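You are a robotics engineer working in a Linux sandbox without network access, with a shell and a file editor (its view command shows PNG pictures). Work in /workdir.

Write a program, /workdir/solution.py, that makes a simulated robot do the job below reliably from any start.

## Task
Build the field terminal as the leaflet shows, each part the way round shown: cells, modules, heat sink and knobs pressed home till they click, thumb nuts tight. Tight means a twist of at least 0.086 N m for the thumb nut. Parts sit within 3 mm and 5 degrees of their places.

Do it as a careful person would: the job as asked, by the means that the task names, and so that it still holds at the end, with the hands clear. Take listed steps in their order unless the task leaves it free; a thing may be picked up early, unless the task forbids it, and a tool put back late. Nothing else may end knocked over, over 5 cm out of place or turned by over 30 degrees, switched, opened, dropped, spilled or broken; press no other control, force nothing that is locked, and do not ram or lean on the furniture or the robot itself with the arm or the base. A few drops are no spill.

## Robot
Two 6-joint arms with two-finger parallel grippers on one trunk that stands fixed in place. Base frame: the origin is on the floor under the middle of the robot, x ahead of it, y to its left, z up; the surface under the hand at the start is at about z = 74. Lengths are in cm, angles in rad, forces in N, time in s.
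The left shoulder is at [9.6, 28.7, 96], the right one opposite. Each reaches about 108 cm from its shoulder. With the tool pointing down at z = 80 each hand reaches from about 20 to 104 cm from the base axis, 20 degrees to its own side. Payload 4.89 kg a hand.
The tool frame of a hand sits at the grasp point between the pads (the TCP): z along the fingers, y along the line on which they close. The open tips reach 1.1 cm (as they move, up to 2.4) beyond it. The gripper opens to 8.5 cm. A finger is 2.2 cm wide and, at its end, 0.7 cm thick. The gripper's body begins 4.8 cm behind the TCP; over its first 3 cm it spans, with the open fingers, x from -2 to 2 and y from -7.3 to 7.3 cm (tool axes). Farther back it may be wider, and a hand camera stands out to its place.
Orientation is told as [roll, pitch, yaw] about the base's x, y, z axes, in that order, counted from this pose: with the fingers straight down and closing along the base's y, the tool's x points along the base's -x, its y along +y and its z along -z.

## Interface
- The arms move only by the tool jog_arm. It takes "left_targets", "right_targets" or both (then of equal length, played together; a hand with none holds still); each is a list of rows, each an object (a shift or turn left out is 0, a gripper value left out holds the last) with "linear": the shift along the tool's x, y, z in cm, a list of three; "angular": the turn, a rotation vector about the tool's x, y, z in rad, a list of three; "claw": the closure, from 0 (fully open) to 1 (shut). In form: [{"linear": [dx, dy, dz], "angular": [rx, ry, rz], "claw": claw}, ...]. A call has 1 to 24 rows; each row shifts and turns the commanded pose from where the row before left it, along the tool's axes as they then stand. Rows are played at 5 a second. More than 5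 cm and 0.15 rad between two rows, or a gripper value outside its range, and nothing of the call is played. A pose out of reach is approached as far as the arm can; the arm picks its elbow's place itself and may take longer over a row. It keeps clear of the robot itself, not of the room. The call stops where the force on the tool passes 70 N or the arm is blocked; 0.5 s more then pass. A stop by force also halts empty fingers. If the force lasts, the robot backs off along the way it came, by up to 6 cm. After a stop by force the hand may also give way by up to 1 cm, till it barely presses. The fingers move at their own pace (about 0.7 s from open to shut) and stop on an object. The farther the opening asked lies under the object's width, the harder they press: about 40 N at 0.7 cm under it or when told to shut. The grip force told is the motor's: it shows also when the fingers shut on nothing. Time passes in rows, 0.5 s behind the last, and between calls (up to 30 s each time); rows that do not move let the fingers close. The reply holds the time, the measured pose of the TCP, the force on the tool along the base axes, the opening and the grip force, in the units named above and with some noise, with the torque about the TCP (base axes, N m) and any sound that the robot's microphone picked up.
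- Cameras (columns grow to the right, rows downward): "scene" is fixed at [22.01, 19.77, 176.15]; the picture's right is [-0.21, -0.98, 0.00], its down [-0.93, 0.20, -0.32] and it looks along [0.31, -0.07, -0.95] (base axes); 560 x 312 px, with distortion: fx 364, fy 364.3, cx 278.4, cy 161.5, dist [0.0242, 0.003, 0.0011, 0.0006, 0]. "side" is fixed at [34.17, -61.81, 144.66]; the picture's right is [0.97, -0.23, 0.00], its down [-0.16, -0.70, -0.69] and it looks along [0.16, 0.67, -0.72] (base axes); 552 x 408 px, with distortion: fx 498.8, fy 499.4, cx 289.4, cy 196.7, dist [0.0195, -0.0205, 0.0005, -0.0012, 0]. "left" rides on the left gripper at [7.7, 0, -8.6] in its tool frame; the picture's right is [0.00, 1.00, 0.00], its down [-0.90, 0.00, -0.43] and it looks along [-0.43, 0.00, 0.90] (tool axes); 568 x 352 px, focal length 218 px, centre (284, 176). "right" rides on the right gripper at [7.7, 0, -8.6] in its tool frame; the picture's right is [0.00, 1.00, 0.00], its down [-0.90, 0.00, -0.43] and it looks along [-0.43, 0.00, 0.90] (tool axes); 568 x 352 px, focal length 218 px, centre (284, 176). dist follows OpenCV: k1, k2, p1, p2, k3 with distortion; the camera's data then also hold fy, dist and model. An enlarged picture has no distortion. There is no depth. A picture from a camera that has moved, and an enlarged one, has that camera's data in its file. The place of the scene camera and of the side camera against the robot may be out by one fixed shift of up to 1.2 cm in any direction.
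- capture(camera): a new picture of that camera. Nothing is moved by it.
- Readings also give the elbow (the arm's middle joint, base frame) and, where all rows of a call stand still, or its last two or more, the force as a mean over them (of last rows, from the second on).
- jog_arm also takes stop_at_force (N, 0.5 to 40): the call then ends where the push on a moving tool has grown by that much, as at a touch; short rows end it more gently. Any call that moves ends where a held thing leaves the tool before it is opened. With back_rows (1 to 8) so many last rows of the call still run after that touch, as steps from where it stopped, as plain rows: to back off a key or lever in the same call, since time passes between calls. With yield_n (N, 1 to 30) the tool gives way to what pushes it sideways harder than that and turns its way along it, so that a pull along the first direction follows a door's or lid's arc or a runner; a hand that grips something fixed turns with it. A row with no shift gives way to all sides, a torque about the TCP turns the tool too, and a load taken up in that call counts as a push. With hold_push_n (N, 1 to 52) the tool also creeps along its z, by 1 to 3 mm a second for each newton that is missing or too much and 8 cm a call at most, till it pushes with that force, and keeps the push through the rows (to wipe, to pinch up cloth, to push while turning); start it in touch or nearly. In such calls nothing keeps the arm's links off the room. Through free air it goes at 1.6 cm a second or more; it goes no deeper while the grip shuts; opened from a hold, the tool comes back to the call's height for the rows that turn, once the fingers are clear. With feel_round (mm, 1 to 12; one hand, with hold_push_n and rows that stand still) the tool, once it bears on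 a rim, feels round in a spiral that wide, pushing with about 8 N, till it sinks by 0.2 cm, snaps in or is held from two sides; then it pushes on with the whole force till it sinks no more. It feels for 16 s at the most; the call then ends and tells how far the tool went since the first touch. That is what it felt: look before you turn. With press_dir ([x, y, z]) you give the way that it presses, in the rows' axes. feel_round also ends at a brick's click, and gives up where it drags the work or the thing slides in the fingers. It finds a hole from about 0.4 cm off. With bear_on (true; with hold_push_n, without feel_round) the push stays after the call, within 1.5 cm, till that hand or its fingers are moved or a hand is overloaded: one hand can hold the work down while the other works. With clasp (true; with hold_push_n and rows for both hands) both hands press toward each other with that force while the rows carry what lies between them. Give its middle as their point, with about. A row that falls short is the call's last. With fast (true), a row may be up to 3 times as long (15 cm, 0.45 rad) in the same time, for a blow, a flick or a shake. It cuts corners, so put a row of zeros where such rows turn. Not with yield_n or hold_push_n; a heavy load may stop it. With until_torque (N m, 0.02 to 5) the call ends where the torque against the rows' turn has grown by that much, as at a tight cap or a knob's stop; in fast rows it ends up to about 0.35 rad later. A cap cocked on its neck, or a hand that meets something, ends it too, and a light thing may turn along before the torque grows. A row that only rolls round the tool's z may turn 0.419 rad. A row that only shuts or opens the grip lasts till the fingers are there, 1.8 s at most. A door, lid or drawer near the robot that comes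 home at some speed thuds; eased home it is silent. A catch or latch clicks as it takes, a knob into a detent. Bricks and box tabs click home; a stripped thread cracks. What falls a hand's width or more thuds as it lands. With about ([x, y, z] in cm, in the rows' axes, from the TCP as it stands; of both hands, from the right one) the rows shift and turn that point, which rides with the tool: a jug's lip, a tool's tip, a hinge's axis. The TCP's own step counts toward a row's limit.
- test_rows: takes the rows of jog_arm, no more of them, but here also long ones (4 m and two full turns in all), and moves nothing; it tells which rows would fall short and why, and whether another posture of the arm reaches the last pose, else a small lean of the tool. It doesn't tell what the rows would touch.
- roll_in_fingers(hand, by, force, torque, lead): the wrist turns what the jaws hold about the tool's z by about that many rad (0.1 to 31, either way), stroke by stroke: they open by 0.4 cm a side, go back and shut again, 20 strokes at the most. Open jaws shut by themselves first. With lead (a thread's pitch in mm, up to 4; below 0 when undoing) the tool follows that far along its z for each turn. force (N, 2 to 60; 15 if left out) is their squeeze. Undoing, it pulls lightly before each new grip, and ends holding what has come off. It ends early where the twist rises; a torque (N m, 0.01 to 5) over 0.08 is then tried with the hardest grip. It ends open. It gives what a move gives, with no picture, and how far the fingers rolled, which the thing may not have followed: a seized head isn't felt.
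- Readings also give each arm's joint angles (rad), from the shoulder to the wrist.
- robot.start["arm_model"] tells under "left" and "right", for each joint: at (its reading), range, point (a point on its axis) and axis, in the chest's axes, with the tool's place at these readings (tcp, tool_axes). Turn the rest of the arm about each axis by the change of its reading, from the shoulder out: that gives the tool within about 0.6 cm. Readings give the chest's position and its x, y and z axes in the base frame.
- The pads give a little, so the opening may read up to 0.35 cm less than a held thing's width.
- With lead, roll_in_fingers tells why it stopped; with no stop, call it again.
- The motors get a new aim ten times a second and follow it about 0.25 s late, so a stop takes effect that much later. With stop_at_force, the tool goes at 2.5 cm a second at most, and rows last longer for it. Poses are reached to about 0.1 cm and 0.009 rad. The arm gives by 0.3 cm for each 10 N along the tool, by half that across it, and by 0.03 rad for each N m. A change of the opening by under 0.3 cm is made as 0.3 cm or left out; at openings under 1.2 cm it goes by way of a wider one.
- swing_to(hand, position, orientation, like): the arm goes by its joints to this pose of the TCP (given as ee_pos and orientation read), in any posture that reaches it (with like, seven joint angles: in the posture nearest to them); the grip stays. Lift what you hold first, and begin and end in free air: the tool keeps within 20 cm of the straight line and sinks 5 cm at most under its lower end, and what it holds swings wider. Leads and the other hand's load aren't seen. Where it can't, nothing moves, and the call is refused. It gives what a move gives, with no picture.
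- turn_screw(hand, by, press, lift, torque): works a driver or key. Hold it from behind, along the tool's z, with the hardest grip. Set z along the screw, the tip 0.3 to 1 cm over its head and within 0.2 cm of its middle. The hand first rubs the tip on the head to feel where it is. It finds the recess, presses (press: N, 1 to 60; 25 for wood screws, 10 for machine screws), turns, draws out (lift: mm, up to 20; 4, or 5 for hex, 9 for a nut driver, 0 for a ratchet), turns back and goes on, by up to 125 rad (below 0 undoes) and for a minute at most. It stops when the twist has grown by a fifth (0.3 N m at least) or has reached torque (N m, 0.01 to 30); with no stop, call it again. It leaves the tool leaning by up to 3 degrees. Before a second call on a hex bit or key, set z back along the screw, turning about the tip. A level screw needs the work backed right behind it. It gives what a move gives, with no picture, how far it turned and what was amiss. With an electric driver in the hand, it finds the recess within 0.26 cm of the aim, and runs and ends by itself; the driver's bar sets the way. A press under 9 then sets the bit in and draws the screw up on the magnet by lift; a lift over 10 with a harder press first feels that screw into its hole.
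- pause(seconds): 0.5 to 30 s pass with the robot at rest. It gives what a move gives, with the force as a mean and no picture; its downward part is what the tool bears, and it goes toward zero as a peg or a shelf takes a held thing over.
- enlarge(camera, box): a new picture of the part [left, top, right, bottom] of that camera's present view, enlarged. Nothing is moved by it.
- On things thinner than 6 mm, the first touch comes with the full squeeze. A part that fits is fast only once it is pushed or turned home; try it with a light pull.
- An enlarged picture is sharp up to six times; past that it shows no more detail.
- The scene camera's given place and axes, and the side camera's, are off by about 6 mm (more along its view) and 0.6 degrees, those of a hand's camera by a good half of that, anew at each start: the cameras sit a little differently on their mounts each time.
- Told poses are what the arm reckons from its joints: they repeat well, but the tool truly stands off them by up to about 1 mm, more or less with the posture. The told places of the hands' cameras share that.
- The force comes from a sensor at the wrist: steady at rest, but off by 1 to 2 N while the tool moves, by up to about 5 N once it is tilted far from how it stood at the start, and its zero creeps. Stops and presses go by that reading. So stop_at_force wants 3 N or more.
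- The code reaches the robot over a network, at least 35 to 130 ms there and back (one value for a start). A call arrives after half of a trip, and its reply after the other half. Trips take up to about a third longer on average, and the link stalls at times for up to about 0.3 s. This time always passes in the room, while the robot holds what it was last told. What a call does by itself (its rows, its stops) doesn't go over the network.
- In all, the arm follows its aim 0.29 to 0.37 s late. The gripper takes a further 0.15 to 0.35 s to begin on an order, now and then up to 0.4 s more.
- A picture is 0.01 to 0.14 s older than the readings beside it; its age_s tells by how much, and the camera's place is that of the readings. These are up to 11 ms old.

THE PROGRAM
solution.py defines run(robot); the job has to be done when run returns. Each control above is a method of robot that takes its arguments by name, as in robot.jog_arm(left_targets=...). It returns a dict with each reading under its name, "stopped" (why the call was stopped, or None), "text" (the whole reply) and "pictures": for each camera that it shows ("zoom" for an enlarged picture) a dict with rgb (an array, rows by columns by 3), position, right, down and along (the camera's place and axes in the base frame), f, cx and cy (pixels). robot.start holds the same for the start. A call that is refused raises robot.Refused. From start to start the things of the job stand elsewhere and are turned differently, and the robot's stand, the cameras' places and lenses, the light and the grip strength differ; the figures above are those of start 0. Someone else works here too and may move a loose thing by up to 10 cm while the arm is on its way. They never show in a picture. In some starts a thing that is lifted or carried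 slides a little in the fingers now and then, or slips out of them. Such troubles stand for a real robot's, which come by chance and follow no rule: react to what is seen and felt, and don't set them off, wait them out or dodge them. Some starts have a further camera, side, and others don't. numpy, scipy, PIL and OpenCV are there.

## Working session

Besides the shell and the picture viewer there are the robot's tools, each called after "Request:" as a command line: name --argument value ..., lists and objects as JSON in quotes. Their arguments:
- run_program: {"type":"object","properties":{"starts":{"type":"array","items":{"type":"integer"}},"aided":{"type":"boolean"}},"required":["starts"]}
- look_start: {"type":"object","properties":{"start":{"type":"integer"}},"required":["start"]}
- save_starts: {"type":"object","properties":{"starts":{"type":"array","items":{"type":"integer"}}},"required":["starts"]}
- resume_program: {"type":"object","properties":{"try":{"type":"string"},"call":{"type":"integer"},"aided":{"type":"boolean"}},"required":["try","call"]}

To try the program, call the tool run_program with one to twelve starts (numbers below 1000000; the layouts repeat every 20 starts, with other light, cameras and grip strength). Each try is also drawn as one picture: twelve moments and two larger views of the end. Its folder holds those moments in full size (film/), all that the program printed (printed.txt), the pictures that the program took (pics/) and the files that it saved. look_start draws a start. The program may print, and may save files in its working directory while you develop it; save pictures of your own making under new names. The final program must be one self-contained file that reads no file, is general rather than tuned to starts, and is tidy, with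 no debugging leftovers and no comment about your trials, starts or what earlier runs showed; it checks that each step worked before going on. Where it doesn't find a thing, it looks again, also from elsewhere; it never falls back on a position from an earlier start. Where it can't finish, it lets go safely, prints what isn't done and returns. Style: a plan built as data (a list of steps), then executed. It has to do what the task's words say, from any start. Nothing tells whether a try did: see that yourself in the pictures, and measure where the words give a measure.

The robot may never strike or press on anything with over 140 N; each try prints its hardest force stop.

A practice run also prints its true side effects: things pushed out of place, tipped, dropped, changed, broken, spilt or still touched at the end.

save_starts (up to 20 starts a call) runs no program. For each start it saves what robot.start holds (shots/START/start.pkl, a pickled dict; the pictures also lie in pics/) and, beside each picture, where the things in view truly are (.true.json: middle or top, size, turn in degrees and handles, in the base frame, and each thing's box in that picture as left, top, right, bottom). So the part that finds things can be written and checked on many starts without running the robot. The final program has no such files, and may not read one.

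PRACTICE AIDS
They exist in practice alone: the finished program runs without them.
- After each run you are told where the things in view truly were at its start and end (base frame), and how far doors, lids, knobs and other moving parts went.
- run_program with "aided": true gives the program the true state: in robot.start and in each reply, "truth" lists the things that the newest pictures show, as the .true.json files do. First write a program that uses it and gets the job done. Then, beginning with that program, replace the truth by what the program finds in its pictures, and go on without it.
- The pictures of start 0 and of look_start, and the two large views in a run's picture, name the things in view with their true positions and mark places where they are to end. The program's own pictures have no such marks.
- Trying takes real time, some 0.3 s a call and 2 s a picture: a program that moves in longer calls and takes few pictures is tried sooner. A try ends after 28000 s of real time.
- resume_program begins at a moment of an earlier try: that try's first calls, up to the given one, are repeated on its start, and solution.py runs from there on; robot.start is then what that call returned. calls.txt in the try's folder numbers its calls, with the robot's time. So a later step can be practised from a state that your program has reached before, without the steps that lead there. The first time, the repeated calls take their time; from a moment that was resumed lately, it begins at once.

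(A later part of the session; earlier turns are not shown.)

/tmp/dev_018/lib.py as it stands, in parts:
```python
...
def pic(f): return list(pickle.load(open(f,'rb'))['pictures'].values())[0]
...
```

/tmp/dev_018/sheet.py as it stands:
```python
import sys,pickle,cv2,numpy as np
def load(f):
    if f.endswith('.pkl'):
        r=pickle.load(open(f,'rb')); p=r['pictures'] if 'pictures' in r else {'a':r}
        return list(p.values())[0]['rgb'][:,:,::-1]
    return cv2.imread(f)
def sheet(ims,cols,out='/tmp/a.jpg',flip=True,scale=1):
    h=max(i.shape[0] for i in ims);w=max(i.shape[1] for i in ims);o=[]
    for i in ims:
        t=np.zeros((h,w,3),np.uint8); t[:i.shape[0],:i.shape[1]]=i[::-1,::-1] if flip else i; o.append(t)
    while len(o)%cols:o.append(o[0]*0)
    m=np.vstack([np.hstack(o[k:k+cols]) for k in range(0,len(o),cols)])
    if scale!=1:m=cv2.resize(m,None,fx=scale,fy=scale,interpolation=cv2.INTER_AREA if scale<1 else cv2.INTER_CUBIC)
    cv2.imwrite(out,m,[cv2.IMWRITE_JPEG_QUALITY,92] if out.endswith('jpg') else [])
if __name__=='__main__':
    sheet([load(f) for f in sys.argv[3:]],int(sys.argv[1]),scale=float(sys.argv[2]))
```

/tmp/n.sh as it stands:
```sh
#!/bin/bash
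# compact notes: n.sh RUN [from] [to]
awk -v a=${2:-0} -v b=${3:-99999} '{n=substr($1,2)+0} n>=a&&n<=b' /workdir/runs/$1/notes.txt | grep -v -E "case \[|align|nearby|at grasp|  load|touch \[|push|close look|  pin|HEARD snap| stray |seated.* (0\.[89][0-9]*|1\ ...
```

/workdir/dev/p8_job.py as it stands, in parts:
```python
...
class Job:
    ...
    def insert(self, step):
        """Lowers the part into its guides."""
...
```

Request:
run_program --starts '[20,21,23,24,25,27,29,30,31,32,33,34]' --aided true

```text
start 20: the program ran to its end; ended at 1685 s after 614 calls; force stops 0; side effects: none; picture: runs/018_start20/film.png
truly, at the start (base frame, cm): terminal case middle [58.5, 5.5, 76.6], turned -90.0 degrees; round speaker middle [46.9, -14.9, 74.6], turned -105.0 degrees; keyboard unit middle [61.6, -11.0, 74.5], turned -99.0 degrees; display unit middle [40.6, -5.3, 74.4], turned -166.0 degrees; face plate middle [60.7, 26.3, 75.5], turned -87.0 degrees; battery cell middle [52.9, -8.3, 74.9], turned -75.0 degrees; battery cell middle [41.6, 15.0, 74.9], turned 43.0 degrees; processor module middle [74.0, -7.8, 74.5], turned -110.0 degrees; heat sink middle [70.8, -25.4, 74.6], turned 144.0 degrees; radio module middle [74.1, -19.2, 74.5], turned -80.0 degrees; thumb nut middle [82.3, 31.1, 74.5], turned 59.0 degrees; thumb nut middle [43.7, 25.8, 74.5], turned -79.0 degrees; thumb nut middle [65.2, 43.3, 74.5], turned -82.0 degrees; thumb nut middle [71.3, 2.2, 74.5], turned -48.0 degrees; encoder knob middle [71.8, -1.9, 74.7], turned 62.0 degrees; encoder knob middle [72.5, 12.8, 74.7], turned -3.0 degrees
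truly, at the end (base frame, cm): terminal case middle [58.3, 6.0, 76.6], turned -90.0 degrees; round speaker middle [58.6, 6.0, 75.2], turned -118.0 degrees; keyboard unit middle [54.3, 6.1, 77.2], turned -90.0 degrees; display unit middle [62.4, 6.0, 77.1], turned -91.0 degrees; face plate middle [58.4, 6.0, 77.9], turned -91.0 degrees; battery cell middle [52.1, 6.1, 75.6], turned -90.0 degrees; battery cell middle [55.2, 6.1, 75.6], turned -90.0 degrees; processor module middle [63.1, 8.3, 75.1], turned -90.0 degrees; heat sink middle [63.1, 8.0, 76.0], turned 180.0 degrees; radio module middle [63.1, 3.2, 75.1], turned -91.0 degrees; thumb nut middle [66.0, 0.5, 78.8], turned 93.0 degrees; thumb nut middle [50.5, 0.6, 78.8], turned -137.0 degrees; thumb nut middle [66.1, 11.4, 78.8], turned -133.0 degrees; thumb nut middle [50.6, 11.5, 78.8], turned -101.0 degrees; encoder knob middle [58.3, 1.9, 79.0], turned 86.0 degrees; encoder knob middle [58.4, 10.1, 79.0], turned -37.0 degrees
The terminal is built.

start 21: the program ran to its end; ended at 526 s after 338 calls; force stops 0; side effects: none; picture: runs/018_start21/film.png
truly, at the start (base frame, cm): terminal case middle [66.6, 2.6, 76.6], turned -90.0 degrees; round speaker middle [51.9, -1.2, 74.6], turned 65.0 degrees; keyboard unit middle [75.8, -23.0, 74.5], turned -178.0 degrees; display unit middle [77.2, -9.3, 74.4], turned 175.0 degrees; face plate middle [68.5, 18.0, 75.5], turned -90.0 degrees; battery cell middle [52.1, -28.9, 74.9], turned -48.0 degrees; battery cell middle [57.9, -18.1, 74.9], turned -39.0 degrees; processor module middle [92.7, -28.9, 74.5], turned -4.0 degrees; heat sink middle [49.7, -8.3, 74.6], turned 49.0 degrees; radio module middle [80.7, 13.7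, 74.5], turned -74.0 degrees; thumb nut middle [51.7, 7.8, 74.5], turned 12.0 degrees; thumb nut middle [53.9, 11.7, 74.5], turned 155.0 degrees; thumb nut middle [81.5, 20.4, 74.5], turned -87.0 degrees; thumb nut middle [68.1, 28.9, 74.5], turned 102.0 degrees; encoder knob middle [63.9, 31.5, 74.7], turned -9.0 degrees; encoder knob middle [51.7, 16.8, 74.7], turned 51.0 degrees
truly, at the end (base frame, cm): terminal case middle [66.6, 2.6, 76.6], turned -90.0 degrees; round speaker middle [66.9, 2.6, 75.2], turned 50.0 degrees; keyboard unit middle [75.8, -23.0, 74.5], turned -178.0 degrees; display unit middle [77.2, -9.3, 74.4], turned 175.0 degrees; face plate middle [68.5, 18.0, 75.5], turned -90.0 degrees; battery cell middle [60.4, 2.6, 75.6], turned -90.0 degrees; battery cell middle [63.5, 2.6, 75.6], turned -91.0 degrees; processor module middle [71.4, 4.9, 75.1], turned -90.0 degrees; heat sink middle [71.4, 4.6, 76.0], turned 0.0 degrees; radio module middle [71.4, -0.2, 75.1], turned -90.0 degrees; thumb nut middle [51.7, 7.8, 74.5], turned 12.0 degrees; thumb nut middle [53.9, 11.7, 74.5], turned 155.0 degrees; thumb nut middle [81.5, 20.4, 74.5], turned -87.0 degrees; thumb nut middle [68.1, 28.9, 74.5], turned 102.0 degrees; encoder knob middle [63.9, 31.5, 74.7], turned -9.0 degrees; encoder knob middle [51.7, 16.8, 74.7], turned 51.0 degrees
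Stopped: no display could be picked up.
Not done: display, keyboard, face plate, knob 1, knob 2, thumb nut 1, thumb nut 2, thumb nut 3, thumb nut 4

start 23: the program ran to its end; ended at 1643 s after 600 calls; force stops 0; side effects: none; picture: runs/018_start23/film.png
truly, at the start (base frame, cm): terminal case middle [59.1, 5.5, 76.6], turned -86.0 degrees; round speaker middle [87.2, -21.9, 74.6], turned -148.0 degrees; keyboard unit middle [57.3, -9.8, 74.5], turned -94.0 degrees; display unit middle [39.8, -8.3, 74.4], turned 67.0 degrees; face plate middle [61.2, 27.8, 75.5], turned -80.0 degrees; battery cell middle [69.1, -17.3, 74.9], turned 67.0 degrees; battery cell middle [39.5, 14.2, 74.9], turned 56.0 degrees; processor module middle [30.9, -9.0, 74.5], turned 86.0 degrees; heat sink middle [62.7, -25.5, 74.6], turned 109.0 degrees; radio module middle [42.8, -23.2, 74.5], turned 165.0 degrees; thumb nut middle [62.1, 47.0, 74.5], turned -155.0 degrees; thumb nut middle [48.5, 37.8, 74.5], turned 44.0 degrees; thumb nut middle [39.6, 28.9, 74.5], turned -20.0 degrees; thumb nut middle [73.8, 28.3, 74.5], turned 133.0 degrees; encoder knob middle [44.0, 24.3, 74.7], turned -148.0 degrees; encoder knob middle [73.5, 4.2, 74.7], turned 109.0 degrees
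truly, at the end (base frame, cm): terminal case middle [58.9, 5.4, 76.6], turned -85.0 degrees; keyboard unit middle [54.8, 5.1, 77.2], turned -85.0 degrees; display unit middle [63.0, 5.7, 77.1], turned 95.0 degrees; face plate middle [58.9, 5.4, 77.9], turned -85.0 degrees; battery cell middle [55.8, 5.2, 75.6], turned -86.0 degrees; battery cell middle [52.7, 4.9, 75.6], turned -86.0 degrees; processor module middle [63.5, 8.1, 75.1], turned -86.0 degrees; heat sink middle [63.5, 7.8, 76.0], turned 94.0 degrees; radio module middle [63.9, 3.0, 75.1], turned -86.0 degrees; thumb nut middle [66.2, 11.5, 78.8], turned 150.0 degrees; thumb nut middle [51.6, -0.6, 78.8], turned -27.0 degrees; thumb nut middle [50.7, 10.2, 78.8], turned -68.0 degrees; thumb nut middle [67.1, 0.6, 78.8], turned 108.0 degrees; encoder knob middle [58.6, 9.5, 79.0], turned -128.0 degrees; encoder knob middle [59.2, 1.3, 79.0], turned 94.0 degrees; dust brush middle [55.2, 55.5, 77.6], turned -90.0 degrees
The terminal is built.

start 24: the program ran to its end; ended at 1661 s after 613 calls; force stops 0; side effects: none; picture: runs/018_start24/film.png
truly, at the start (base frame, cm): terminal case middle [65.4, -8.3, 76.6], turned 88.0 degrees; round speaker middle [87.5, -34.7, 74.6], turned -90.0 degrees; keyboard unit middle [36.7, -13.8, 74.5], turned 23.0 degrees; display unit middle [57.9, -19.7, 74.4], turned 0.0 degrees; face plate middle [60.8, 11.9, 75.5], turned -90.0 degrees; battery cell middle [52.0, -45.4, 74.9], turned -81.0 degrees; battery cell middle [69.8, -21.6, 74.9], turned 43.0 degrees; processor module middle [39.2, -35.4, 74.5], turned -104.0 degrees; heat sink middle [57.4, -44.8, 74.6], turned 102.0 degrees; radio module middle [39.0, -22.9, 74.5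], turned -175.0 degrees; thumb nut middle [48.5, 15.3, 74.5], turned -69.0 degrees; thumb nut middle [49.6, -3.0, 74.5], turned 52.0 degrees; thumb nut middle [57.6, 26.2, 74.5], turned -1.0 degrees; thumb nut middle [78.7, 27.6, 74.5], turned 56.0 degrees; encoder knob middle [42.9, 13.5, 74.7], turned -104.0 degrees; encoder knob middle [73.2, 23.4, 74.7], turned 166.0 degrees
truly, at the end (base frame, cm): terminal case middle [65.4, -8.1, 76.6], turned 87.0 degrees; round speaker middle [65.1, -8.1, 75.2], turned -93.0 degrees; keyboard unit middle [69.5, -8.3, 77.2], turned 87.0 degrees; display unit middle [61.3, -7.9, 77.1], turned 87.0 degrees; face plate middle [65.4, -8.1, 77.9], turned 87.0 degrees; battery cell middle [68.5, -8.3, 75.6], turned 87.0 degrees; battery cell middle [71.6, -8.5, 75.6], turned 86.0 degrees; processor module middle [60.4, -10.2, 75.1], turned 87.0 degrees; heat sink middle [60.5, -9.9, 76.0], turned 87.0 degrees; radio module middle [60.7, -5.1, 75.1], turned 87.0 degrees; thumb nut middle [72.8, -14.0, 78.8], turned -109.0 degrees; thumb nut middle [57.3, -13.1, 78.8], turned 8.0 degrees; thumb nut middle [57.9, -2.3, 78.8], turned -29.0 degrees; thumb nut middle [73.4, -3.1, 78.8], turned -89.0 degrees; encoder knob middle [65.1, -12.2, 79.0], turned -152.0 degrees; encoder knob middle [65.6, -4.0, 79.0], turned 148.0 degrees
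The terminal is built.

start 25: the program ran to its end; ended at 1598 s after 591 calls; force stops 0; side effects: none; picture: runs/018_start25/film.png
truly, at the start (base frame, cm): terminal case middle [64.8, 1.3, 76.6], turned -92.0 degrees; round speaker middle [68.6, -10.6, 74.6], turned 153.0 degrees; keyboard unit middle [45.0, -1.6, 74.5], turned -46.0 degrees; display unit middle [83.0, -27.3, 74.4], turned 172.0 degrees; face plate middle [62.3, 20.2, 75.5], turned -82.0 degrees; battery cell middle [67.8, -18.8, 74.9], turned -136.0 degrees; battery cell middle [48.8, -18.1, 74.9], turned 167.0 degrees; processor module middle [62.1, -33.7, 74.5], turned 14.0 degrees; heat sink middle [77.5, 14.0, 74.6], turned 20.0 degrees; radio module middle [75.1, -13.7, 74.5], turned -29.0 degrees; thumb nut middle [76.5, 21.3, 74.5], turned 133.0 degrees; thumb nut middle [73.6, 31.8, 74.5], turned -128.0 degrees; thumb nut middle [65.9, 38.7, 74.5], turned -1.0 degrees; thumb nut middle [82.5, 29.2, 74.5], turned -90.0 degrees; encoder knob middle [47.1, 8.0, 74.7], turned 100.0 degrees; encoder knob middle [41.5, 8.5, 74.7], turned -34.0 degrees
truly, at the end (base frame, cm): terminal case middle [64.7, 1.5, 76.6], turned -93.0 degrees; round speaker middle [65.0, 1.5, 75.2], turned 60.0 degrees; keyboard unit middle [60.6, 1.6, 77.2], turned -93.0 degrees; display unit middle [68.8, 1.2, 77.1], turned -93.0 degrees; face plate middle [64.7, 1.5, 77.9], turned -93.0 degrees; battery cell middle [58.5, 1.8, 75.6], turned -93.0 degrees; battery cell middle [61.6, 1.6, 75.6], turned -93.0 degrees; processor module middle [69.6, 3.5, 75.1], turned -93.0 degrees; heat sink middle [69.6, 3.2, 76.0], turned -3.0 degrees; radio module middle [69.3, -1.6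, 75.1], turned -94.0 degrees; thumb nut middle [72.1, -4.4, 78.8], turned 77.0 degrees; thumb nut middle [72.7, 6.5, 78.8], turned -161.0 degrees; thumb nut middle [56.6, -3.6, 78.8], turned -39.0 degrees; thumb nut middle [57.2, 7.3, 78.8], turned -124.0 degrees; encoder knob middle [64.5, -2.6, 79.0], turned 68.0 degrees; encoder knob middle [64.9, 5.6, 79.0], turned -39.0 degrees
The terminal is built.

start 27: the program ran to its end; ended at 1875 s after 742 calls; force stops 0; side effects: none; picture: runs/018_start27/film.png
truly, at the start (base frame, cm): terminal case middle [61.8, 7.6, 76.6], turned -88.0 degrees; round speaker middle [37.6, -20.8, 74.6], turned 147.0 degrees; keyboard unit middle [46.0, 1.0, 74.5], turned 74.0 degrees; display unit middle [70.7, -12.8, 74.4], turned -95.0 degrees; face plate middle [63.8, 23.0, 75.5], turned -88.0 degrees; battery cell middle [56.5, -16.0, 74.9], turned -25.0 degrees; battery cell middle [45.0, -13.7, 74.9], turned -150.0 degrees; processor module middle [84.9, -22.3, 74.5], turned 52.0 degrees; heat sink middle [69.9, -23.6, 74.6], turned -45.0 degrees; radio module middle [62.8, -6.5, 74.5], turned -157.0 degrees; thumb nut middle [57.4, 32.7, 74.5], turned 57.0 degrees; thumb nut middle [88.9, 31.0, 74.5], turned -175.0 degrees; thumb nut middle [74.4, -2.9, 74.5], turned -79.0 degrees; thumb nut middle [51.0, 26.9, 74.5], turned -37.0 degrees; encoder knob middle [76.4, 19.0, 74.7], turned -131.0 degrees; encoder knob middle [42.7, 16.1, 74.7], turned -13.0 degrees
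truly, at the end (base frame, cm): terminal case middle [61.7, 7.6, 76.6], turned -87.0 degrees; round speaker middle [62.0, 7.7, 75.2], turned 132.0 degrees; keyboard unit middle [57.7, 7.3, 77.2], turned -87.0 degrees; display unit middle [65.8, 7.9, 77.1], turned -87.0 degrees; face plate middle [61.8, 7.6, 77.9], turned -86.0 degrees; battery cell middle [58.6, 7.4, 75.6], turned -87.0 degrees; battery cell middle [55.6, 7.2, 75.6], turned -86.0 degrees; processor module middle [66.4, 10.2, 75.1], turned -87.0 degrees; heat sink middle [66.4, 9.9, 76.0], turned 4.0 degrees; radio module middle [66.7, 5.1, 75.1], turned -86.0 degrees; thumb nut middle [69.1, 13.5, 78.8], turned 4.0 degrees; thumb nut middle [54.3, 1.7, 78.8], turned -152.0 degrees; thumb nut middle [69.8, 2.6, 78.8], turned -104.0 degrees; thumb nut middle [53.7, 12.6, 78.8], turned 141.0 degrees; encoder knob middle [62.0, 3.5, 79.0], turned -158.0 degrees; encoder knob middle [61.5, 11.7, 79.0], turned -25.0 degrees
The terminal is built.

start 29: the program ran to its end; ended at 1623 s after 586 calls; force stops 0; side effects: none; picture: runs/018_start29/film.png
truly, at the start (base frame, cm): terminal case middle [64.1, 5.6, 76.6], turned -90.0 degrees; round speaker middle [78.2, 1.3, 74.6], turned -66.0 degrees; keyboard unit middle [46.1, 6.3, 74.5], turned 47.0 degrees; display unit middle [72.2, -11.0, 74.4], turned 80.0 degrees; face plate middle [62.2, 20.7, 75.5], turned -88.0 degrees; battery cell middle [61.9, -9.2, 74.9], turned -122.0 degrees; battery cell middle [35.7, -8.0, 74.9], turned 58.0 degrees; processor module middle [76.3, -20.9, 74.5], turned 150.0 degrees; heat sink middle [86.3, -24.5, 74.6], turned -26.0 degrees; radio module middle [66.7, -26.3, 74.5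], turned 7.0 degrees; thumb nut middle [48.0, 32.2, 74.5], turned 40.0 degrees; thumb nut middle [61.8, 36.3, 74.5], turned -58.0 degrees; thumb nut middle [36.9, 22.7, 74.5], turned 119.0 degrees; thumb nut middle [68.8, 41.5, 74.5], turned -88.0 degrees; encoder knob middle [76.2, 14.2, 74.7], turned 35.0 degrees; encoder knob middle [78.5, -8.5, 74.7], turned 174.0 degrees
truly, at the end (base frame, cm): terminal case middle [64.1, 5.7, 76.6], turned -91.0 degrees; round speaker middle [64.4, 5.7, 75.2], turned -82.0 degrees; keyboard unit middle [60.0, 5.8, 77.2], turned -91.0 degrees; display unit middle [68.2, 5.6, 77.1], turned 89.0 degrees; face plate middle [64.2, 5.7, 77.9], turned -91.0 degrees; battery cell middle [61.0, 5.8, 75.6], turned -91.0 degrees; processor module middle [69.0, 7.9, 75.1], turned -92.0 degrees; heat sink middle [69.0, 7.6, 76.0], turned -1.0 degrees; radio module middle [68.8, 2.8, 75.1], turned -92.0 degrees; thumb nut middle [71.7, 0.1, 78.8], turned -17.0 degrees; thumb nut middle [56.5, 11.4, 78.8], turned -121.0 degrees; thumb nut middle [56.2, 0.5, 78.8], turned 76.0 degrees; thumb nut middle [72.0, 11.0, 78.8], turned -149.0 degrees; encoder knob middle [64.2, 9.8, 79.0], turned -25.0 degrees; encoder knob middle [64.0, 1.6, 79.0], turned -158.0 degrees; yellow plug middle [53.8, -45.0, 74.6], turned 90.0 degrees
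The terminal is built.

start 30: the program ran to its end; ended at 1640 s after 602 calls; force stops 0; side effects: none; picture: runs/018_start30/film.png
truly, at the start (base frame, cm): terminal case middle [63.5, -4.5, 76.6], turned -90.0 degrees; round speaker middle [78.5, 7.8, 74.6], turned 71.0 degrees; keyboard unit middle [47.1, -18.3, 74.5], turned 147.0 degrees; display unit middle [62.6, -20.5, 74.4], turned -157.0 degrees; face plate middle [63.0, 13.5, 75.5], turned -69.0 degrees; battery cell middle [76.0, -32.7, 74.9], turned -58.0 degrees; battery cell middle [59.8, -39.5, 74.9], turned -156.0 degrees; processor module middle [43.8, -31.6, 74.5], turned -130.0 degrees; heat sink middle [75.2, -19.8, 74.6], turned -75.0 degrees; radio module middle [90.7, -32.1, 74.5], turned 158.0 degrees; thumb nut middle [49.8, 24.5, 74.5], turned -147.0 degrees; thumb nut middle [72.3, 29.8, 74.5], turned -36.0 degrees; thumb nut middle [41.9, 19.9, 74.5], turned 26.0 degrees; thumb nut middle [85.7, 24.6, 74.5], turned -153.0 degrees; encoder knob middle [44.4, 6.6, 74.7], turned 82.0 degrees; encoder knob middle [78.6, -10.3, 74.7], turned -94.0 degrees
truly, at the end (base frame, cm): terminal case middle [63.5, -4.5, 76.6], turned -91.0 degrees; round speaker middle [63.9, -4.5, 75.2], turned 70.0 degrees; keyboard unit middle [59.5, -4.4, 77.2], turned -91.0 degrees; display unit middle [67.7, -4.6, 77.1], turned -91.0 degrees; face plate middle [63.6, -4.5, 77.9], turned -91.0 degrees; battery cell middle [57.3, -4.4, 75.6], turned -91.0 degrees; battery cell middle [60.4, -4.4, 75.6], turned -91.0 degrees; processor module middle [68.4, -2.3, 75.1], turned -91.0 degrees; heat sink middle [68.4, -2.6, 76.0], turned -91.0 degrees; radio module middle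 [68.3, -7.4, 75.1], turned -91.0 degrees; thumb nut middle [71.2, -10.1, 78.8], turned 153.0 degrees; thumb nut middle [71.4, 0.8, 78.8], turned -95.0 degrees; thumb nut middle [55.7, -9.8, 78.8], turned -15.0 degrees; thumb nut middle [55.9, 1.1, 78.8], turned -175.0 degrees; encoder knob middle [63.6, -0.4, 79.0], turned 81.0 degrees; encoder knob middle [63.4, -8.6, 79.0], turned -67.0 degrees
The terminal is built.

start 31: the program ran to its end; ended at 1606 s after 579 calls; force stops 0; side effects: none; picture: runs/018_start31/film.png
truly, at the start (base frame, cm): terminal case middle [54.9, -3.1, 76.6], turned 92.0 degrees; round speaker middle [79.4, -25.1, 74.6], turned 176.0 degrees; keyboard unit middle [53.7, -19.5, 74.5], turned -85.0 degrees; display unit middle [35.6, -20.5, 74.4], turned 75.0 degrees; face plate middle [61.8, 13.5, 75.5], turned -97.0 degrees; battery cell middle [46.8, -16.4, 74.9], turned 92.0 degrees; battery cell middle [70.5, -17.3, 74.9], turned -67.0 degrees; processor module middle [73.4, -27.5, 74.5], turned -148.0 degrees; heat sink middle [78.9, -9.7, 74.6], turned 30.0 degrees; radio module middle [78.5, -15.9, 74.5], turned 47.0 degrees; thumb nut middle [43.9, 7.1, 74.5], turned 61.0 degrees; thumb nut middle [70.0, 37.1, 74.5], turned -87.0 degrees; thumb nut middle [73.0, -5.0, 74.5], turned 88.0 degrees; thumb nut middle [56.6, 25.4, 74.5], turned 6.0 degrees; encoder knob middle [76.9, 12.6, 74.7], turned -93.0 degrees; encoder knob middle [60.6, 25.1, 74.7], turned 179.0 degrees
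truly, at the end (base frame, cm): terminal case middle [54.8, -3.2, 76.6], turned 92.0 degrees; round speaker middle [54.6, -3.2, 75.2], turned 163.0 degrees; keyboard unit middle [59.0, -3.0, 77.2], turned 92.0 degrees; display unit middle [50.8, -3.4, 77.1], turned 93.0 degrees; face plate middle [54.8, -3.2, 77.9], turned 93.0 degrees; battery cell middle [57.9, -3.1, 75.6], turned 92.0 degrees; battery cell middle [61.0, -2.9, 75.6], turned 93.0 degrees; processor module middle [50.1, -5.7, 75.1], turned 92.0 degrees; heat sink middle [50.1, -5.4, 76.0], turned 3.0 degrees; radio module middle [49.9, -0.6, 75.1], turned 93.0 degrees; thumb nut middle [62.3, 2.6, 78.8], turned 59.0 degrees; thumb nut middle [47.3, -9.0, 78.8], turned 171.0 degrees; thumb nut middle [46.8, 1.9, 78.8], turned 57.0 degrees; thumb nut middle [62.8, -8.3, 78.8], turned -44.0 degrees; encoder knob middle [54.6, 0.9, 79.0], turned -123.0 degrees; encoder knob middle [55.0, -7.3, 79.0], turned 151.0 degrees
The terminal is built.

start 32: the program ran to its end; ended at 1610 s after 578 calls; force stops 0; side effects: none; picture: runs/018_start32/film.png
truly, at the start (base frame, cm): terminal case middle [57.9, 11.5, 76.6], turned -94.0 degrees; round speaker middle [73.2, 14.5, 74.6], turned 127.0 degrees; keyboard unit middle [51.4, -6.5, 74.5], turned -129.0 degrees; display unit middle [70.7, -6.4, 74.4], turned -81.0 degrees; face plate middle [58.7, 32.8, 75.5], turned -80.0 degrees; battery cell middle [36.5, -7.2, 74.9], turned 113.0 degrees; battery cell middle [75.5, -16.4, 74.9], turned 149.0 degrees; processor module middle [39.2, -15.3, 74.5], turned -146.0 degrees; heat sink middle [39.3, 9.1, 74.6], turned 87.0 degrees; radio module middle [73.9, 8.5, 74.5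], turned -23.0 degrees; thumb nut middle [73.1, 33.7, 74.5], turned -101.0 degrees; thumb nut middle [37.3, 17.5, 74.5], turned -149.0 degrees; thumb nut middle [42.6, 34.7, 74.5], turned 58.0 degrees; thumb nut middle [73.6, 27.3, 74.5], turned -136.0 degrees; encoder knob middle [66.3, 46.9, 74.7], turned -162.0 degrees; encoder knob middle [72.6, 46.2, 74.7], turned -85.0 degrees
truly, at the end (base frame, cm): terminal case middle [57.8, 11.8, 76.6], turned -94.0 degrees; round speaker middle [58.2, 11.8, 75.2], turned 124.0 degrees; keyboard unit middle [53.8, 12.2, 77.2], turned -94.0 degrees; display unit middle [62.0, 11.5, 77.1], turned -94.0 degrees; face plate middle [57.8, 11.8, 77.9], turned -94.0 degrees; battery cell middle [51.6, 12.3, 75.6], turned -94.0 degrees; battery cell middle [54.7, 12.1, 75.6], turned -94.0 degrees; processor module middle [62.8, 13.8, 75.1], turned -94.0 degrees; heat sink middle [62.8, 13.5, 76.0], turned 86.0 degrees; radio module middle [62.4, 8.7, 75.1], turned -94.0 degrees; thumb nut middle [65.2, 5.9, 78.8], turned -162.0 degrees; thumb nut middle [65.9, 16.8, 78.8], turned -169.0 degrees; thumb nut middle [49.7, 6.9, 78.8], turned -20.0 degrees; thumb nut middle [50.5, 17.8, 78.8], turned -161.0 degrees; encoder knob middle [58.1, 15.9, 79.0], turned -178.0 degrees; encoder knob middle [57.6, 7.8, 79.0], turned -117.0 degrees
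The terminal is built.

start 33: the program ran to its end; ended at 1671 s after 590 calls; force stops 0; side effects: none; picture: runs/018_start33/film.png
truly, at the start (base frame, cm): terminal case middle [68.5, 1.3, 76.6], turned -90.0 degrees; round speaker middle [78.5, -27.8, 74.6], turned 75.0 degrees; keyboard unit middle [46.6, -1.4, 74.5], turned 91.0 degrees; display unit middle [73.8, -16.5, 74.4], turned -73.0 degrees; face plate middle [71.1, 18.2, 75.5], turned -94.0 degrees; battery cell middle [86.7, -24.4, 74.9], turned 56.0 degrees; battery cell middle [54.8, -33.0, 74.9], turned -165.0 degrees; processor module middle [58.3, -12.9, 74.5], turned 8.0 degrees; heat sink middle [83.9, -5.1, 74.6], turned 142.0 degrees; radio module middle [50.0, -24.4, 74.5], turned -114.0 degrees; thumb nut middle [43.4, 8.7, 74.5], turned 13.0 degrees; thumb nut middle [83.3, 26.9, 74.5], turned -131.0 degrees; thumb nut middle [42.2, 19.7, 74.5], turned -135.0 degrees; thumb nut middle [53.7, -1.0, 74.5], turned -30.0 degrees; encoder knob middle [56.8, 9.0, 74.7], turned 64.0 degrees; encoder knob middle [52.9, 24.8, 74.7], turned -9.0 degrees
truly, at the end (base frame, cm): terminal case middle [68.4, 1.5, 76.6], turned -90.0 degrees; round speaker middle [68.7, 1.5, 75.2], turned 120.0 degrees; keyboard unit middle [64.4, 1.5, 77.2], turned -90.0 degrees; display unit middle [72.6, 1.5, 77.1], turned 90.0 degrees; face plate middle [68.5, 1.5, 77.9], turned -90.0 degrees; battery cell middle [65.3, 1.5, 75.6], turned -90.0 degrees; battery cell middle [62.2, 1.5, 75.6], turned -90.0 degrees; processor module middle [73.2, 3.8, 75.1], turned -90.0 degrees; heat sink middle [73.2, 3.5, 76.0], turned 180.0 degrees; radio module middle [73.2, -1.3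, 75.1], turned -90.0 degrees; thumb nut middle [76.2, 7.0, 78.8], turned -27.0 degrees; thumb nut middle [76.2, -3.9, 78.8], turned -137.0 degrees; thumb nut middle [60.7, -3.9, 78.8], turned -174.0 degrees; thumb nut middle [60.7, 7.0, 78.8], turned -78.0 degrees; encoder knob middle [68.4, -2.6, 79.0], turned 48.0 degrees; encoder knob middle [68.4, 5.6, 79.0], turned -39.0 degrees
The terminal is built.

start 34: the program ran to its end; ended at 1696 s after 657 calls; force stops 0; side effects: none; picture: runs/018_start34/film.png
truly, at the start (base frame, cm): terminal case middle [64.2, 17.3, 76.6], turned -94.0 degrees; round speaker middle [78.6, 25.7, 74.6], turned 175.0 degrees; keyboard unit middle [58.7, 2.3, 74.5], turned -71.0 degrees; display unit middle [70.3, -7.8, 74.4], turned -172.0 degrees; face plate middle [64.8, 34.6, 75.5], turned -96.0 degrees; battery cell middle [64.8, -20.1, 74.9], turned -61.0 degrees; battery cell middle [44.9, 5.5, 74.9], turned -132.0 degrees; processor module middle [49.5, 25.6, 74.5], turned 15.0 degrees; heat sink middle [50.7, -6.0, 74.6], turned -71.0 degrees; radio module middle [81.0, -13.1, 74.5], turned -149.0 degrees; thumb nut middle [45.0, 35.5, 74.5], turned 77.0 degrees; thumb nut middle [77.8, 35.2, 74.5], turned -82.0 degrees; thumb nut middle [78.1, 16.5, 74.5], turned -17.0 degrees; thumb nut middle [43.9, 39.7, 74.5], turned 157.0 degrees; encoder knob middle [70.0, 55.7, 74.7], turned -126.0 degrees; encoder knob middle [78.6, 10.8, 74.7], turned -159.0 degrees
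truly, at the end (base frame, cm): terminal case middle [64.2, 17.5, 76.6], turned -93.0 degrees; round speaker middle [64.4, 17.5, 75.2], turned 171.0 degrees; keyboard unit middle [60.1, 17.8, 77.2], turned -94.0 degrees; display unit middle [68.3, 17.3, 77.1], turned -93.0 degrees; face plate middle [64.2, 17.5, 77.9], turned -93.0 degrees; battery cell middle [58.0, 17.9, 75.6], turned -93.0 degrees; battery cell middle [61.1, 17.7, 75.6], turned -93.0 degrees; processor module middle [69.1, 19.5, 75.1], turned -93.0 degrees; heat sink middle [69.1, 19.2, 76.0], turned -93.0 degrees; radio module middle [68.8, 14.4, 75.1], turned -93.0 degrees; thumb nut middle [72.2, 22.5, 78.8], turned 121.0 degrees; thumb nut middle [56.7, 23.4, 78.8], turned -109.0 degrees; thumb nut middle [71.6, 11.6, 78.8], turned -51.0 degrees; thumb nut middle [56.1, 12.6, 78.8], turned 109.0 degrees; encoder knob middle [63.9, 13.4, 79.0], turned -160.0 degrees; encoder knob middle [64.4, 21.6, 79.0], turned -153.0 degrees
The terminal is built.
```

```bash
cd /workdir; mkdir -p /tmp/keep; for s in 20 21 23 24 25 27 29 30 31 32 33 34; do python3 dev/slips.py 018_start$s; grep -E "TROUBLE|STOP|touched" runs/018_start$s/notes.txt | cut -c1-130 | sed 's/^/      /'; done 2>&1 | cut -c1-150 | head -90
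```

```text
018_start20 20
   (128, 'processor module', [-0.0, -0.0, 0.3], [63.3, 7.8, 83.0], 1)
018_start21 7
018_start23 20
018_start24 21
   (189, 'OUT', 'battery cell', [67.9, -3.9, 86.0], 'row 24 ')
   (279, 'heat sink', [-0.0, 0.0, 0.3], [66.6, -10.3, 86.3], 1)
      [189 331s]    STOP stopped in row 24 (right hand): the held thing left the tool; the commanded pose is now the measured one
      [189 331s] TROUBLE the right arm was stopped: stopped in row 24 (right hand): the held thing left the tool; the commanded pose is 
018_start25 19
018_start27 23
   (197, 'OUT', 'battery cell', [59.4, 1.3, 86.2], 'row 14 ')
      [197 340s]    STOP stopped in row 14 (right hand): the held thing left the tool; the commanded pose is now the measured one
      [197 340s] TROUBLE the right arm was stopped: stopped in row 14 (right hand): the held thing left the tool; the commanded pose is 
018_start29 20
018_start30 19
018_start31 19
018_start32 19
018_start33 19
   (267, 'heat sink', [0.1, -0.0, 0.5], [83.8, -5.0, 83.2], 4)
018_start34 21
   (205, 'OUT', 'battery cell', [52.1, 13.0, 84.5], 'row 7 (')
   (374, 'OUT', 'keyboard unit', [58.7, 2.1, 83.1], 'row 9 (')
      [205 360s]    STOP stopped in row 7 (right hand): the held thing left the tool; the commanded pose is now the measured one
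      [205 360s] TROUBLE the right arm was stopped: stopped in row 7 (right hand): the held thing left the tool; the commanded pose is n
      [374 653s]    STOP stopped in row 9 (right hand): the held thing left the tool; the commanded pose is now the measured one
      [374 653s] TROUBLE the right arm was stopped: stopped in row 9 (right hand): the held thing left the tool; the commanded pose is n
```

```bash
cd /workdir; head -14 runs/018_start21/notes.txt | cut -c1-200; awk '{n=substr($1,2)+0} n>=235' runs/018_start21/notes.txt | cut -c1-190 | head -60
```

```text
[69 85s] calibrated left [-0.04  0.03 -0.65  0.   -0.   -0.   66.67  2.56 -1.57] 0.84
[82 112s] calibrated right [ 0.21 -0.36  0.59 -0.01 -0.   -0.   66.7   2.51 -1.57] 0.89
[82 112s] radio module [(0.82, 80.7, 13.7), (0.67, 52.5, 12.5)]
[82 112s] processor module [(0.88, 92.9, -28.9), (0.66, 69.7, -45.8)]
[82 112s] cell [(0.96, 52.3, -29.0), (0.96, 58.0, -18.3)]
[82 112s] speaker [(0.93, 52.1, -1.3), (0.64, 52.6, -26.0)]
[82 112s] heat sink [(0.97, 49.8, -8.4), (0.54, 59.2, -52.3)]
[82 112s] display [(0.94, 77.4, -9.4)]
[82 112s] keyboard [(0.88, 75.9, -23.1), (0.51, 49.5, 8.4)]
[82 112s] face plate [(0.88, 68.6, 18.0), (0.53, 76.0, 17.2)]
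[82 112s] knob [(0.89, 63.9, 31.7), (0.88, 51.5, 17.3), (0.56, 29.3, -24.8)]
[82 112s] thumb nut [(0.99, 81.6, 20.3), (0.98, 68.2, 28.9), (0.98, 54.0, 11.7), (0.97, 51.9, 7.7)]
[82 112s] ===== radio module
[85 133s]   grasp ('left', 1.57, 0, 0, 0, 1.8)
[237 419s]   align [ 0.02 -0.02 -0.04] [ 0.  0. -0.]
[238 423s]   touch [0.01 0.   0.03] [ 0.9 -0.4  0.2]
[239 424s]   push [0.03 0.01 0.01] [-0.9 -1.   8.1]
[244 432s]   case [-0.    0.03 -0.04 -0.    0.    0.  ] 0.89
[245 432s]   seated [-0.03  0.01  0.01 -0.    0.01 -0.  ] 0.88
[245 432s] ===== heat sink
[247 434s]   grasp ('right', 0.0, 0, 0, 0, 7.2)
[249 437s]   nearby [(0.96, 49.7, -8.3)]
[250 437s]   close look [0.11 0.06 0.   0.   0.   0.  ] 0.92
[254 446s]   at grasp [-0.    0.    0.01 -0.   -0.   -0.  ] 0.9 tool [-0.03 -0.02 -0.  ]
[255 448s]   shut 2.6 35.4 [-0.5 -0.6  1. ]
[256 448s]   load [-0.03  0.04  0.01]/0.90 [-0.06  0.04  0.04]/0.91 [-0.1   0.04  0.09]/0.91 [ 0.    0.   -0.01]
[259 456s]   case [ 0.03 -0.04  0.02 -0.   -0.    0.  ] 0.9
[262 462s]   load [-0.04 -0.    0.01]/0.98 [-0.06 -0.    0.03]/0.98 [-0.07  0.    0.04]/0.98 [ 0.01 -0.01  0.01]
[263 462s]   case [-0.02  0.01  0.01  0.   -0.   -0.  ] 0.89
[266 469s]   align [0.02 0.01 0.01] [ 0.  0. -0.]
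[267 472s]   touch [-0.01  0.04  0.21] [ 0.5 -1.5  1.1]
[268 474s]   push 15 0.18 [-0.9 -3.5 15.2]
[269 476s]    HEARD snap
[269 476s]   push 25 0.09 [-3.9 -4.3 24.3]
[274 485s]   case [ 0.01  0.01 -0.   -0.   -0.    0.  ] 0.88
[275 485s]   seated [ 0.01  0.02  0.05  0.   -0.   -0.  ] 0.93
[275 485s] ===== display
[277 488s]   grasp ('right', 0.0, 0, 0, 0, 1.3)
[279 491s]   nearby [(0.67, 78.5, -9.5), (0.6, 77.7, -21.2)]
[280 491s]   close look [ 1.07 -0.03 -0.    0.   -0.    0.01] 0.75
[280 491s]   grasp ('right', 0.0, 0, 0, 0, 2.3)
[282 492s]   nearby [(0.68, 77.6, -9.5), (0.59, 77.7, -20.8)]
[283 492s]   close look [-1.14  0.01  0.    0.   -0.    0.  ] 1.0
[283 492s]   grasp ('right', 0.0, 0, 0, 0, 1.1)
[285 494s]   nearby [(0.69, 79.0, -9.6), (0.59, 77.8, -21.2)]
[286 494s]   close look [ 1.19 -0.01 -0.   -0.    0.   -0.  ] 0.73
[286 494s]   grasp ('right', 0.0, 0, 0, 0, 2.3)
[288 496s]   nearby [(0.67, 77.5, -9.5), (0.59, 77.7, -20.8)]
[289 496s]   close look [-1.21  0.01  0.    0.   -0.   -0.  ] 1.0
[289 496s]   grasp ('right', 0.0, 0, 0, 0, 1.1)
[291 497s]   nearby [(0.68, 79.0, -9.6), (0.6, 76.8, -20.8)]
[292 497s]   close look [ 1.18  0.01 -0.   -0.    0.    0.  ] 0.74
[292 497s]   grasp ('right', 0.0, 0, 0, 0, 2.3)
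[294 499s]   nearby [(0.68, 77.6, -9.5)]
[295 499s]   close look [-1.17 -0.01  0.    0.   -0.   -0.  ] 1.0
[295 499s]   grasp ('right', 0.0, 0, 0, 0, 1.1)
[297 500s]   nearby [(0.68, 79.0, -9.6), (0.6, 76.8, -20.8)]
[298 500s]   close look [ 1.17  0.02 -0.   -0.    0.    0.  ] 0.75
[298 500s]   grasp ('right', 0.0, 0, 0, 0, 2.3)
[300 502s]   nearby [(0.67, 77.6, -9.6), (0.59, 77.7, -20.9)]
[301 502s]   close look [-1.14 -0.05  0.    0.    0.   -0.  ] 0.99
[301 502s]   grasp ('right', 0.0, 0, 0, 0, 1.2)
[303 503s]   nearby [(0.68, 79.0, -9.6), (0.6, 77.1, -20.9)]
[304 503s]   close look [ 1.14  0.05 -0.   -0.   -0.    0.  ] 0.73
[304 503s]   grasp ('right', 0.0, 0, 0, 0, 2.3)
[306 505s]   nearby [(0.67, 77.5, -9.5)]
[307 505s]   close look [-1.16 -0.02  0.    0.    0.   -0.  ] 1.0
[307 505s]   grasp ('right', 0.0, 0, 0, 0, 1.1)
[309 507s]   nearby [(0.68, 78.4, -9.6), (0.6, 77.1, -20.8)]
[310 507s]   close look [ 1.17  0.02 -0.   -0.   -0.    0.  ] 0.74
[310 507s]   grasp ('right', 0.0, 0, 0, 0, 2.3)
[312 508s]   nearby [(0.68, 77.6, -9.5), (0.59, 77.8, -21.3)]
[313 508s]   close look [-1.14  0.    0.   -0.   -0.    0.  ] 1.0
[313 508s]   grasp ('right', 0.0, 0, 0, 0, 1.2)
```

```bash
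cd /workdir; bash /tmp/n.sh 018_start24 185 225 | head -20; echo; bash /tmp/n.sh 018_start27 193 340 | head -50; echo; bash /tmp/n.sh 018_start34 200 250| head -14;  bash /tmp/n.sh 018_start34 370 410 | head; ls pics runs/00[1-3]*/ | head -40
```

```text
[186] shut 1.85 36.0 [-0.9 0.5 0.8]
[189] STOP stopped in row 24 (right hand): the held thing left the tool; the commanded pose is now the measured one
[189] TROUBLE the right arm was stopped: stopped in row 24 (right hand): the held thing left the tool; the commanded pose is now t
[189] ===== back cell
[197] grasp ('right', 0.0, 0, -0.5, 0, 0.3)
[202] shut 1.79 30.8 [-0.8 0.6 1.2]
[204] lifted [-0. -0.02 0.01 -0. 0. -0. ] 0.83
[209] put down [ 65.91 -30.6 74.07] 0.0 -0.5
[211] grasp ('right', 0.0, 0, 0, 0, 6.1)
[219] shut 1.79 33.7 [-0.3 0.7 0.3]

[194] shut 1.82 29.0 [-1.2 -0.5 0.9]
[197] STOP stopped in row 14 (right hand): the held thing left the tool; the commanded pose is now the measured one
[197] TROUBLE the right arm was stopped: stopped in row 14 (right hand): the held thing left the tool; the commanded pose is now t
[197] ===== back cell
[205] grasp ('left', 1.57, 0, 0.5, 0.3, 0.0)
[211] shut 6.53 26.6 [0.1 2. 4.4]
[213] lifted [-0.07 -0.01 -0.02 -0.01 0.01 -0. ] 0.86
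[218] put down [56.96 -7.09 74.08] 0.02 0.49
[220] grasp ('right', 3.14, 0, 0, 0, 3.3)
[229] shut 1.82 29.1 [-1. -0.4 2.6]
[247] ===== speaker
[249] grasp ('right', 0.26, 0, 0, 0, 14.2)
[257] grasp ('right', 0.26, 0, 0, 0, 14.0)
[260] grasp ('right', 0.26, 0, 0, 0, 11.1)
[268] shut 2.61 27.7 [-1.1 -0.6 0.7]
[289] ===== heat sink
[291] grasp ('right', 4.71, 0, 0, 0, 2.5)
[301] grasp ('right', 1.57, 0, 0, 0, 2.4)
[311] grasp ('right', 4.71, 0, 0, 0, 2.4)
[321] grasp ('right', 3.14, 0, 0, 0, 2.3)
[331] grasp ('right', 4.71, 0, 0, 0, 2.3)

[202] shut 1.83 24.1 [-0.3 0.2 0.3]
[205] STOP stopped in row 7 (right hand): the held thing left the tool; the commanded pose is now the measured one
[205] TROUBLE the right arm was stopped: stopped in row 7 (right hand): the held thing left the tool; the commanded pose is now th
[205] ===== back cell
[223] grasp ('left', 3.14, 0, 0, 0, 2.8)
[232] shut 1.83 24.6 [0.8 0.6 0.9]
[250] ===== speaker
[372] shut 5.4 24.3 [-0.1 0.6 0.6]
[374] STOP stopped in row 9 (right hand): the held thing left the tool; the commanded pose is now the measured one
[374] TROUBLE the right arm was stopped: stopped in row 9 (right hand): the held thing left the tool; the commanded pose is now th
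[374] ===== keyboard
[382] grasp ('right', 3.14, 0, 0, 0, 5.1)
[390] shut 5.4 23.7 [-0.4 0.2 1. ]
[409] ===== face plate
pics:

runs/002_start0/:
calls.txt
case.pkl
case1.pkl
film
film.png
leaf.pkl
leaf0.pkl
leaf1.pkl
leaf2.pkl
leaf3.pkl
leaf4.pkl
pics
printed.txt
sc.pkl
solution.py

runs/003_start0/:
calls.txt
case0_0.pkl
case0_1.pkl
case0_2.pkl
case0_3.pkl
case0_4.pkl
case0_5.pkl
case1_0.pkl
case1_1.pkl
case1_2.pkl
case1_3.pkl
case1_4.pkl
case1_5.pkl
case2_0.pkl
case2_1.pkl
case2_2.pkl
case2_3.pkl
case2_4.pkl
case2_5.pkl
case3_0.pkl
```

```bash
cd /workdir; awk '{n=substr($1,2)+0} n>=289&&n<=400' runs/018_start27/notes.txt | cut -c1-170 | grep -v "case \[" | head -40; awk '{n=substr($1,2)+0} n>=205&&n<=223' runs/018_start34/notes.txt | cut -c1-200; python3 - <<'EOF'
import sys; sys.path.insert(0,'/workdir/dev')
from lib import *
ims=[pic(f'/workdir/runs/002_start0/{n}.pkl')['rgb'] for n in ('leaf','leaf0','leaf1','leaf2','leaf3','leaf4')]
print([i.shape for i in ims]); sheet(ims,3,flip=False)
EOF
```

```text
[289 513s]   seated [-0.07 -0.01  0.01 -0.01  0.01 -0.  ] 0.92
[289 513s] ===== heat sink
[291 516s]   grasp ('right', 4.71, 0, 0, 0, 2.5)
[293 519s]   nearby [(0.96, 69.9, -23.8)]
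[294 519s]   close look [ 0.07  0.04 -0.   -0.    0.   -0.27] 0.52
[295 519s]   close look [ 0.28 -0.22 -0.    0.    0.   -0.05] 0.61
[301 527s]    stray 0.95 [ 69.82 -23.75  74.66] 0.86 [ 69.87 -23.76  74.56] 0.01 -2.36 None
[301 527s]    stray 0.93 [ 69.9  -23.62  74.56] 0.75 [ 69.88 -23.77  74.57] 3.11 0.78 None
[301 527s]    stray 0.88 [ 69.42 -23.49  74.11] -0.35 [ 69.5  -23.43  74.2 ] 1.58 -2.24 None
[301 527s]    stray 0.87 [ 70.12 -23.61  74.  ] 0.52 [ 69.96 -23.79  74.97] 2.37 -2.28 None
[301 527s]   grasp ('right', 1.57, 0, 0, 0, 2.4)
[303 536s]   nearby [(0.97, 69.9, -23.7)]
[304 536s]   close look [-0.26  0.18  0.    0.   -0.   -0.  ] 0.6
[305 536s]   close look [-0.26  0.15 -0.   -0.   -0.    0.  ] 0.64
[311 545s]    stray 0.95 [ 69.86 -23.76  74.66] 0.86 [ 69.88 -23.76  74.65] 0.01 0.78 None
[311 545s]    stray 0.93 [ 69.89 -23.68  73.81] 0.69 [ 69.91 -23.77  74.62] 3.1 0.78 None
[311 545s]    stray 0.89 [ 69.77 -23.73  74.11] 0.05 [ 69.73 -23.86  74.69] 1.96 2.83 None
[311 545s]    stray 0.88 [ 69.33 -24.02  74.31] 0.56 [ 69.35 -23.71  75.36] 1.89 -2.62 None
[311 545s]   grasp ('right', 4.71, 0, 0, 0, 2.4)
[313 554s]   nearby [(0.96, 69.9, -23.7)]
[314 554s]   close look [-0.05  0.04 -0.    0.   -0.   -0.18] 0.5
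[315 554s]   close look [ 0.25 -0.18 -0.   -0.    0.    0.  ] 0.57
[321 562s]    stray 0.95 [ 69.83 -23.72  74.71] 0.83 [ 69.87 -23.76  74.63] 0.03 2.35 None
[321 562s]    stray 0.93 [ 69.88 -23.77  74.06] 0.34 [ 69.78 -23.69  74.16] 2.92 0.78 None
[321 562s]    stray 0.88 [ 70.13 -23.66  74.01] 0.3 [ 69.98 -23.8   74.81] 2.37 -2.25 None
[321 562s]    stray 0.88 [ 69.54 -24.14  74.01] 0.53 [ 69.6  -23.9   75.26] 1.39 0.85 None
[321 562s]   grasp ('right', 3.14, 0, 0, 0, 2.3)
[323 572s]   nearby [(0.97, 69.9, -23.8)]
[324 572s]   close look [-0.17  0.19 -0.   -0.    0.    0.01] 0.63
[325 572s]   close look [-0.17 -0.27 -0.    0.   -0.    0.  ] 0.62
[331 580s]    stray 0.95 [ 69.83 -23.77  74.71] 0.84 [ 69.88 -23.77  74.58] 0.02 0.78 None
[331 580s]    stray 0.94 [ 69.9  -23.76  73.96] 0.51 [ 69.85 -23.72  74.31] 3.01 0.79 None
[331 580s]    stray 0.89 [ 69.75 -23.73  74.01] 0.03 [ 69.75 -23.83  74.61] 2.21 -0.91 None
[331 580s]   grasp ('right', 4.71, 0, 0, 0, 2.3)
[333 588s]   nearby [(0.97, 69.8, -23.9)]
[334 588s]   close look [-0.25 -0.17 -0.   -0.   -0.    0.  ] 0.62
[335 588s]   close look [ 0.21 -0.17 -0.    0.    0.   -0.  ] 0.59
[341 596s]    stray 0.95 [ 69.85 -23.75  74.71] 0.84 [ 69.87 -23.76  74.64] 0.02 2.35 None
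[341 596s]    stray 0.93 [ 69.9  -23.59  74.56] 0.73 [ 69.88 -23.78  74.67] 3.09 -2.37 None
[341 596s]    stray 0.88 [ 70.11 -23.65  74.01] 0.18 [ 70.01 -23.72  74.71] 2.37 -2.24 None
[205 360s]    STOP stopped in row 7 (right hand): the held thing left the tool; the commanded pose is now the measured one
[205 360s] TROUBLE the right arm was stopped: stopped in row 7 (right hand): the held thing left the tool; the commanded pose is now the measured one
[205 360s] ===== back cell
[207 364s]   case [ 0.    0.05  0.02  0.    0.   -0.  ] 0.86
[207 364s]   changes True [(69.8, 23.0, 0.11)]
[217 388s]   changes False [(49.6, 10.2, 0.81)]
[223 396s]    stray 0.94 [49.25 10.3  74.91] 0.96 [49.26 10.3  75.05] 0.0 -2.14 0.8
[223 396s]   grasp ('left', 3.14, 0, 0, 0, 2.8)
[(352, 568, 3), (352, 568, 3), (352, 568, 3), (352, 568, 3), (352, 568, 3), (352, 568, 3)]
```

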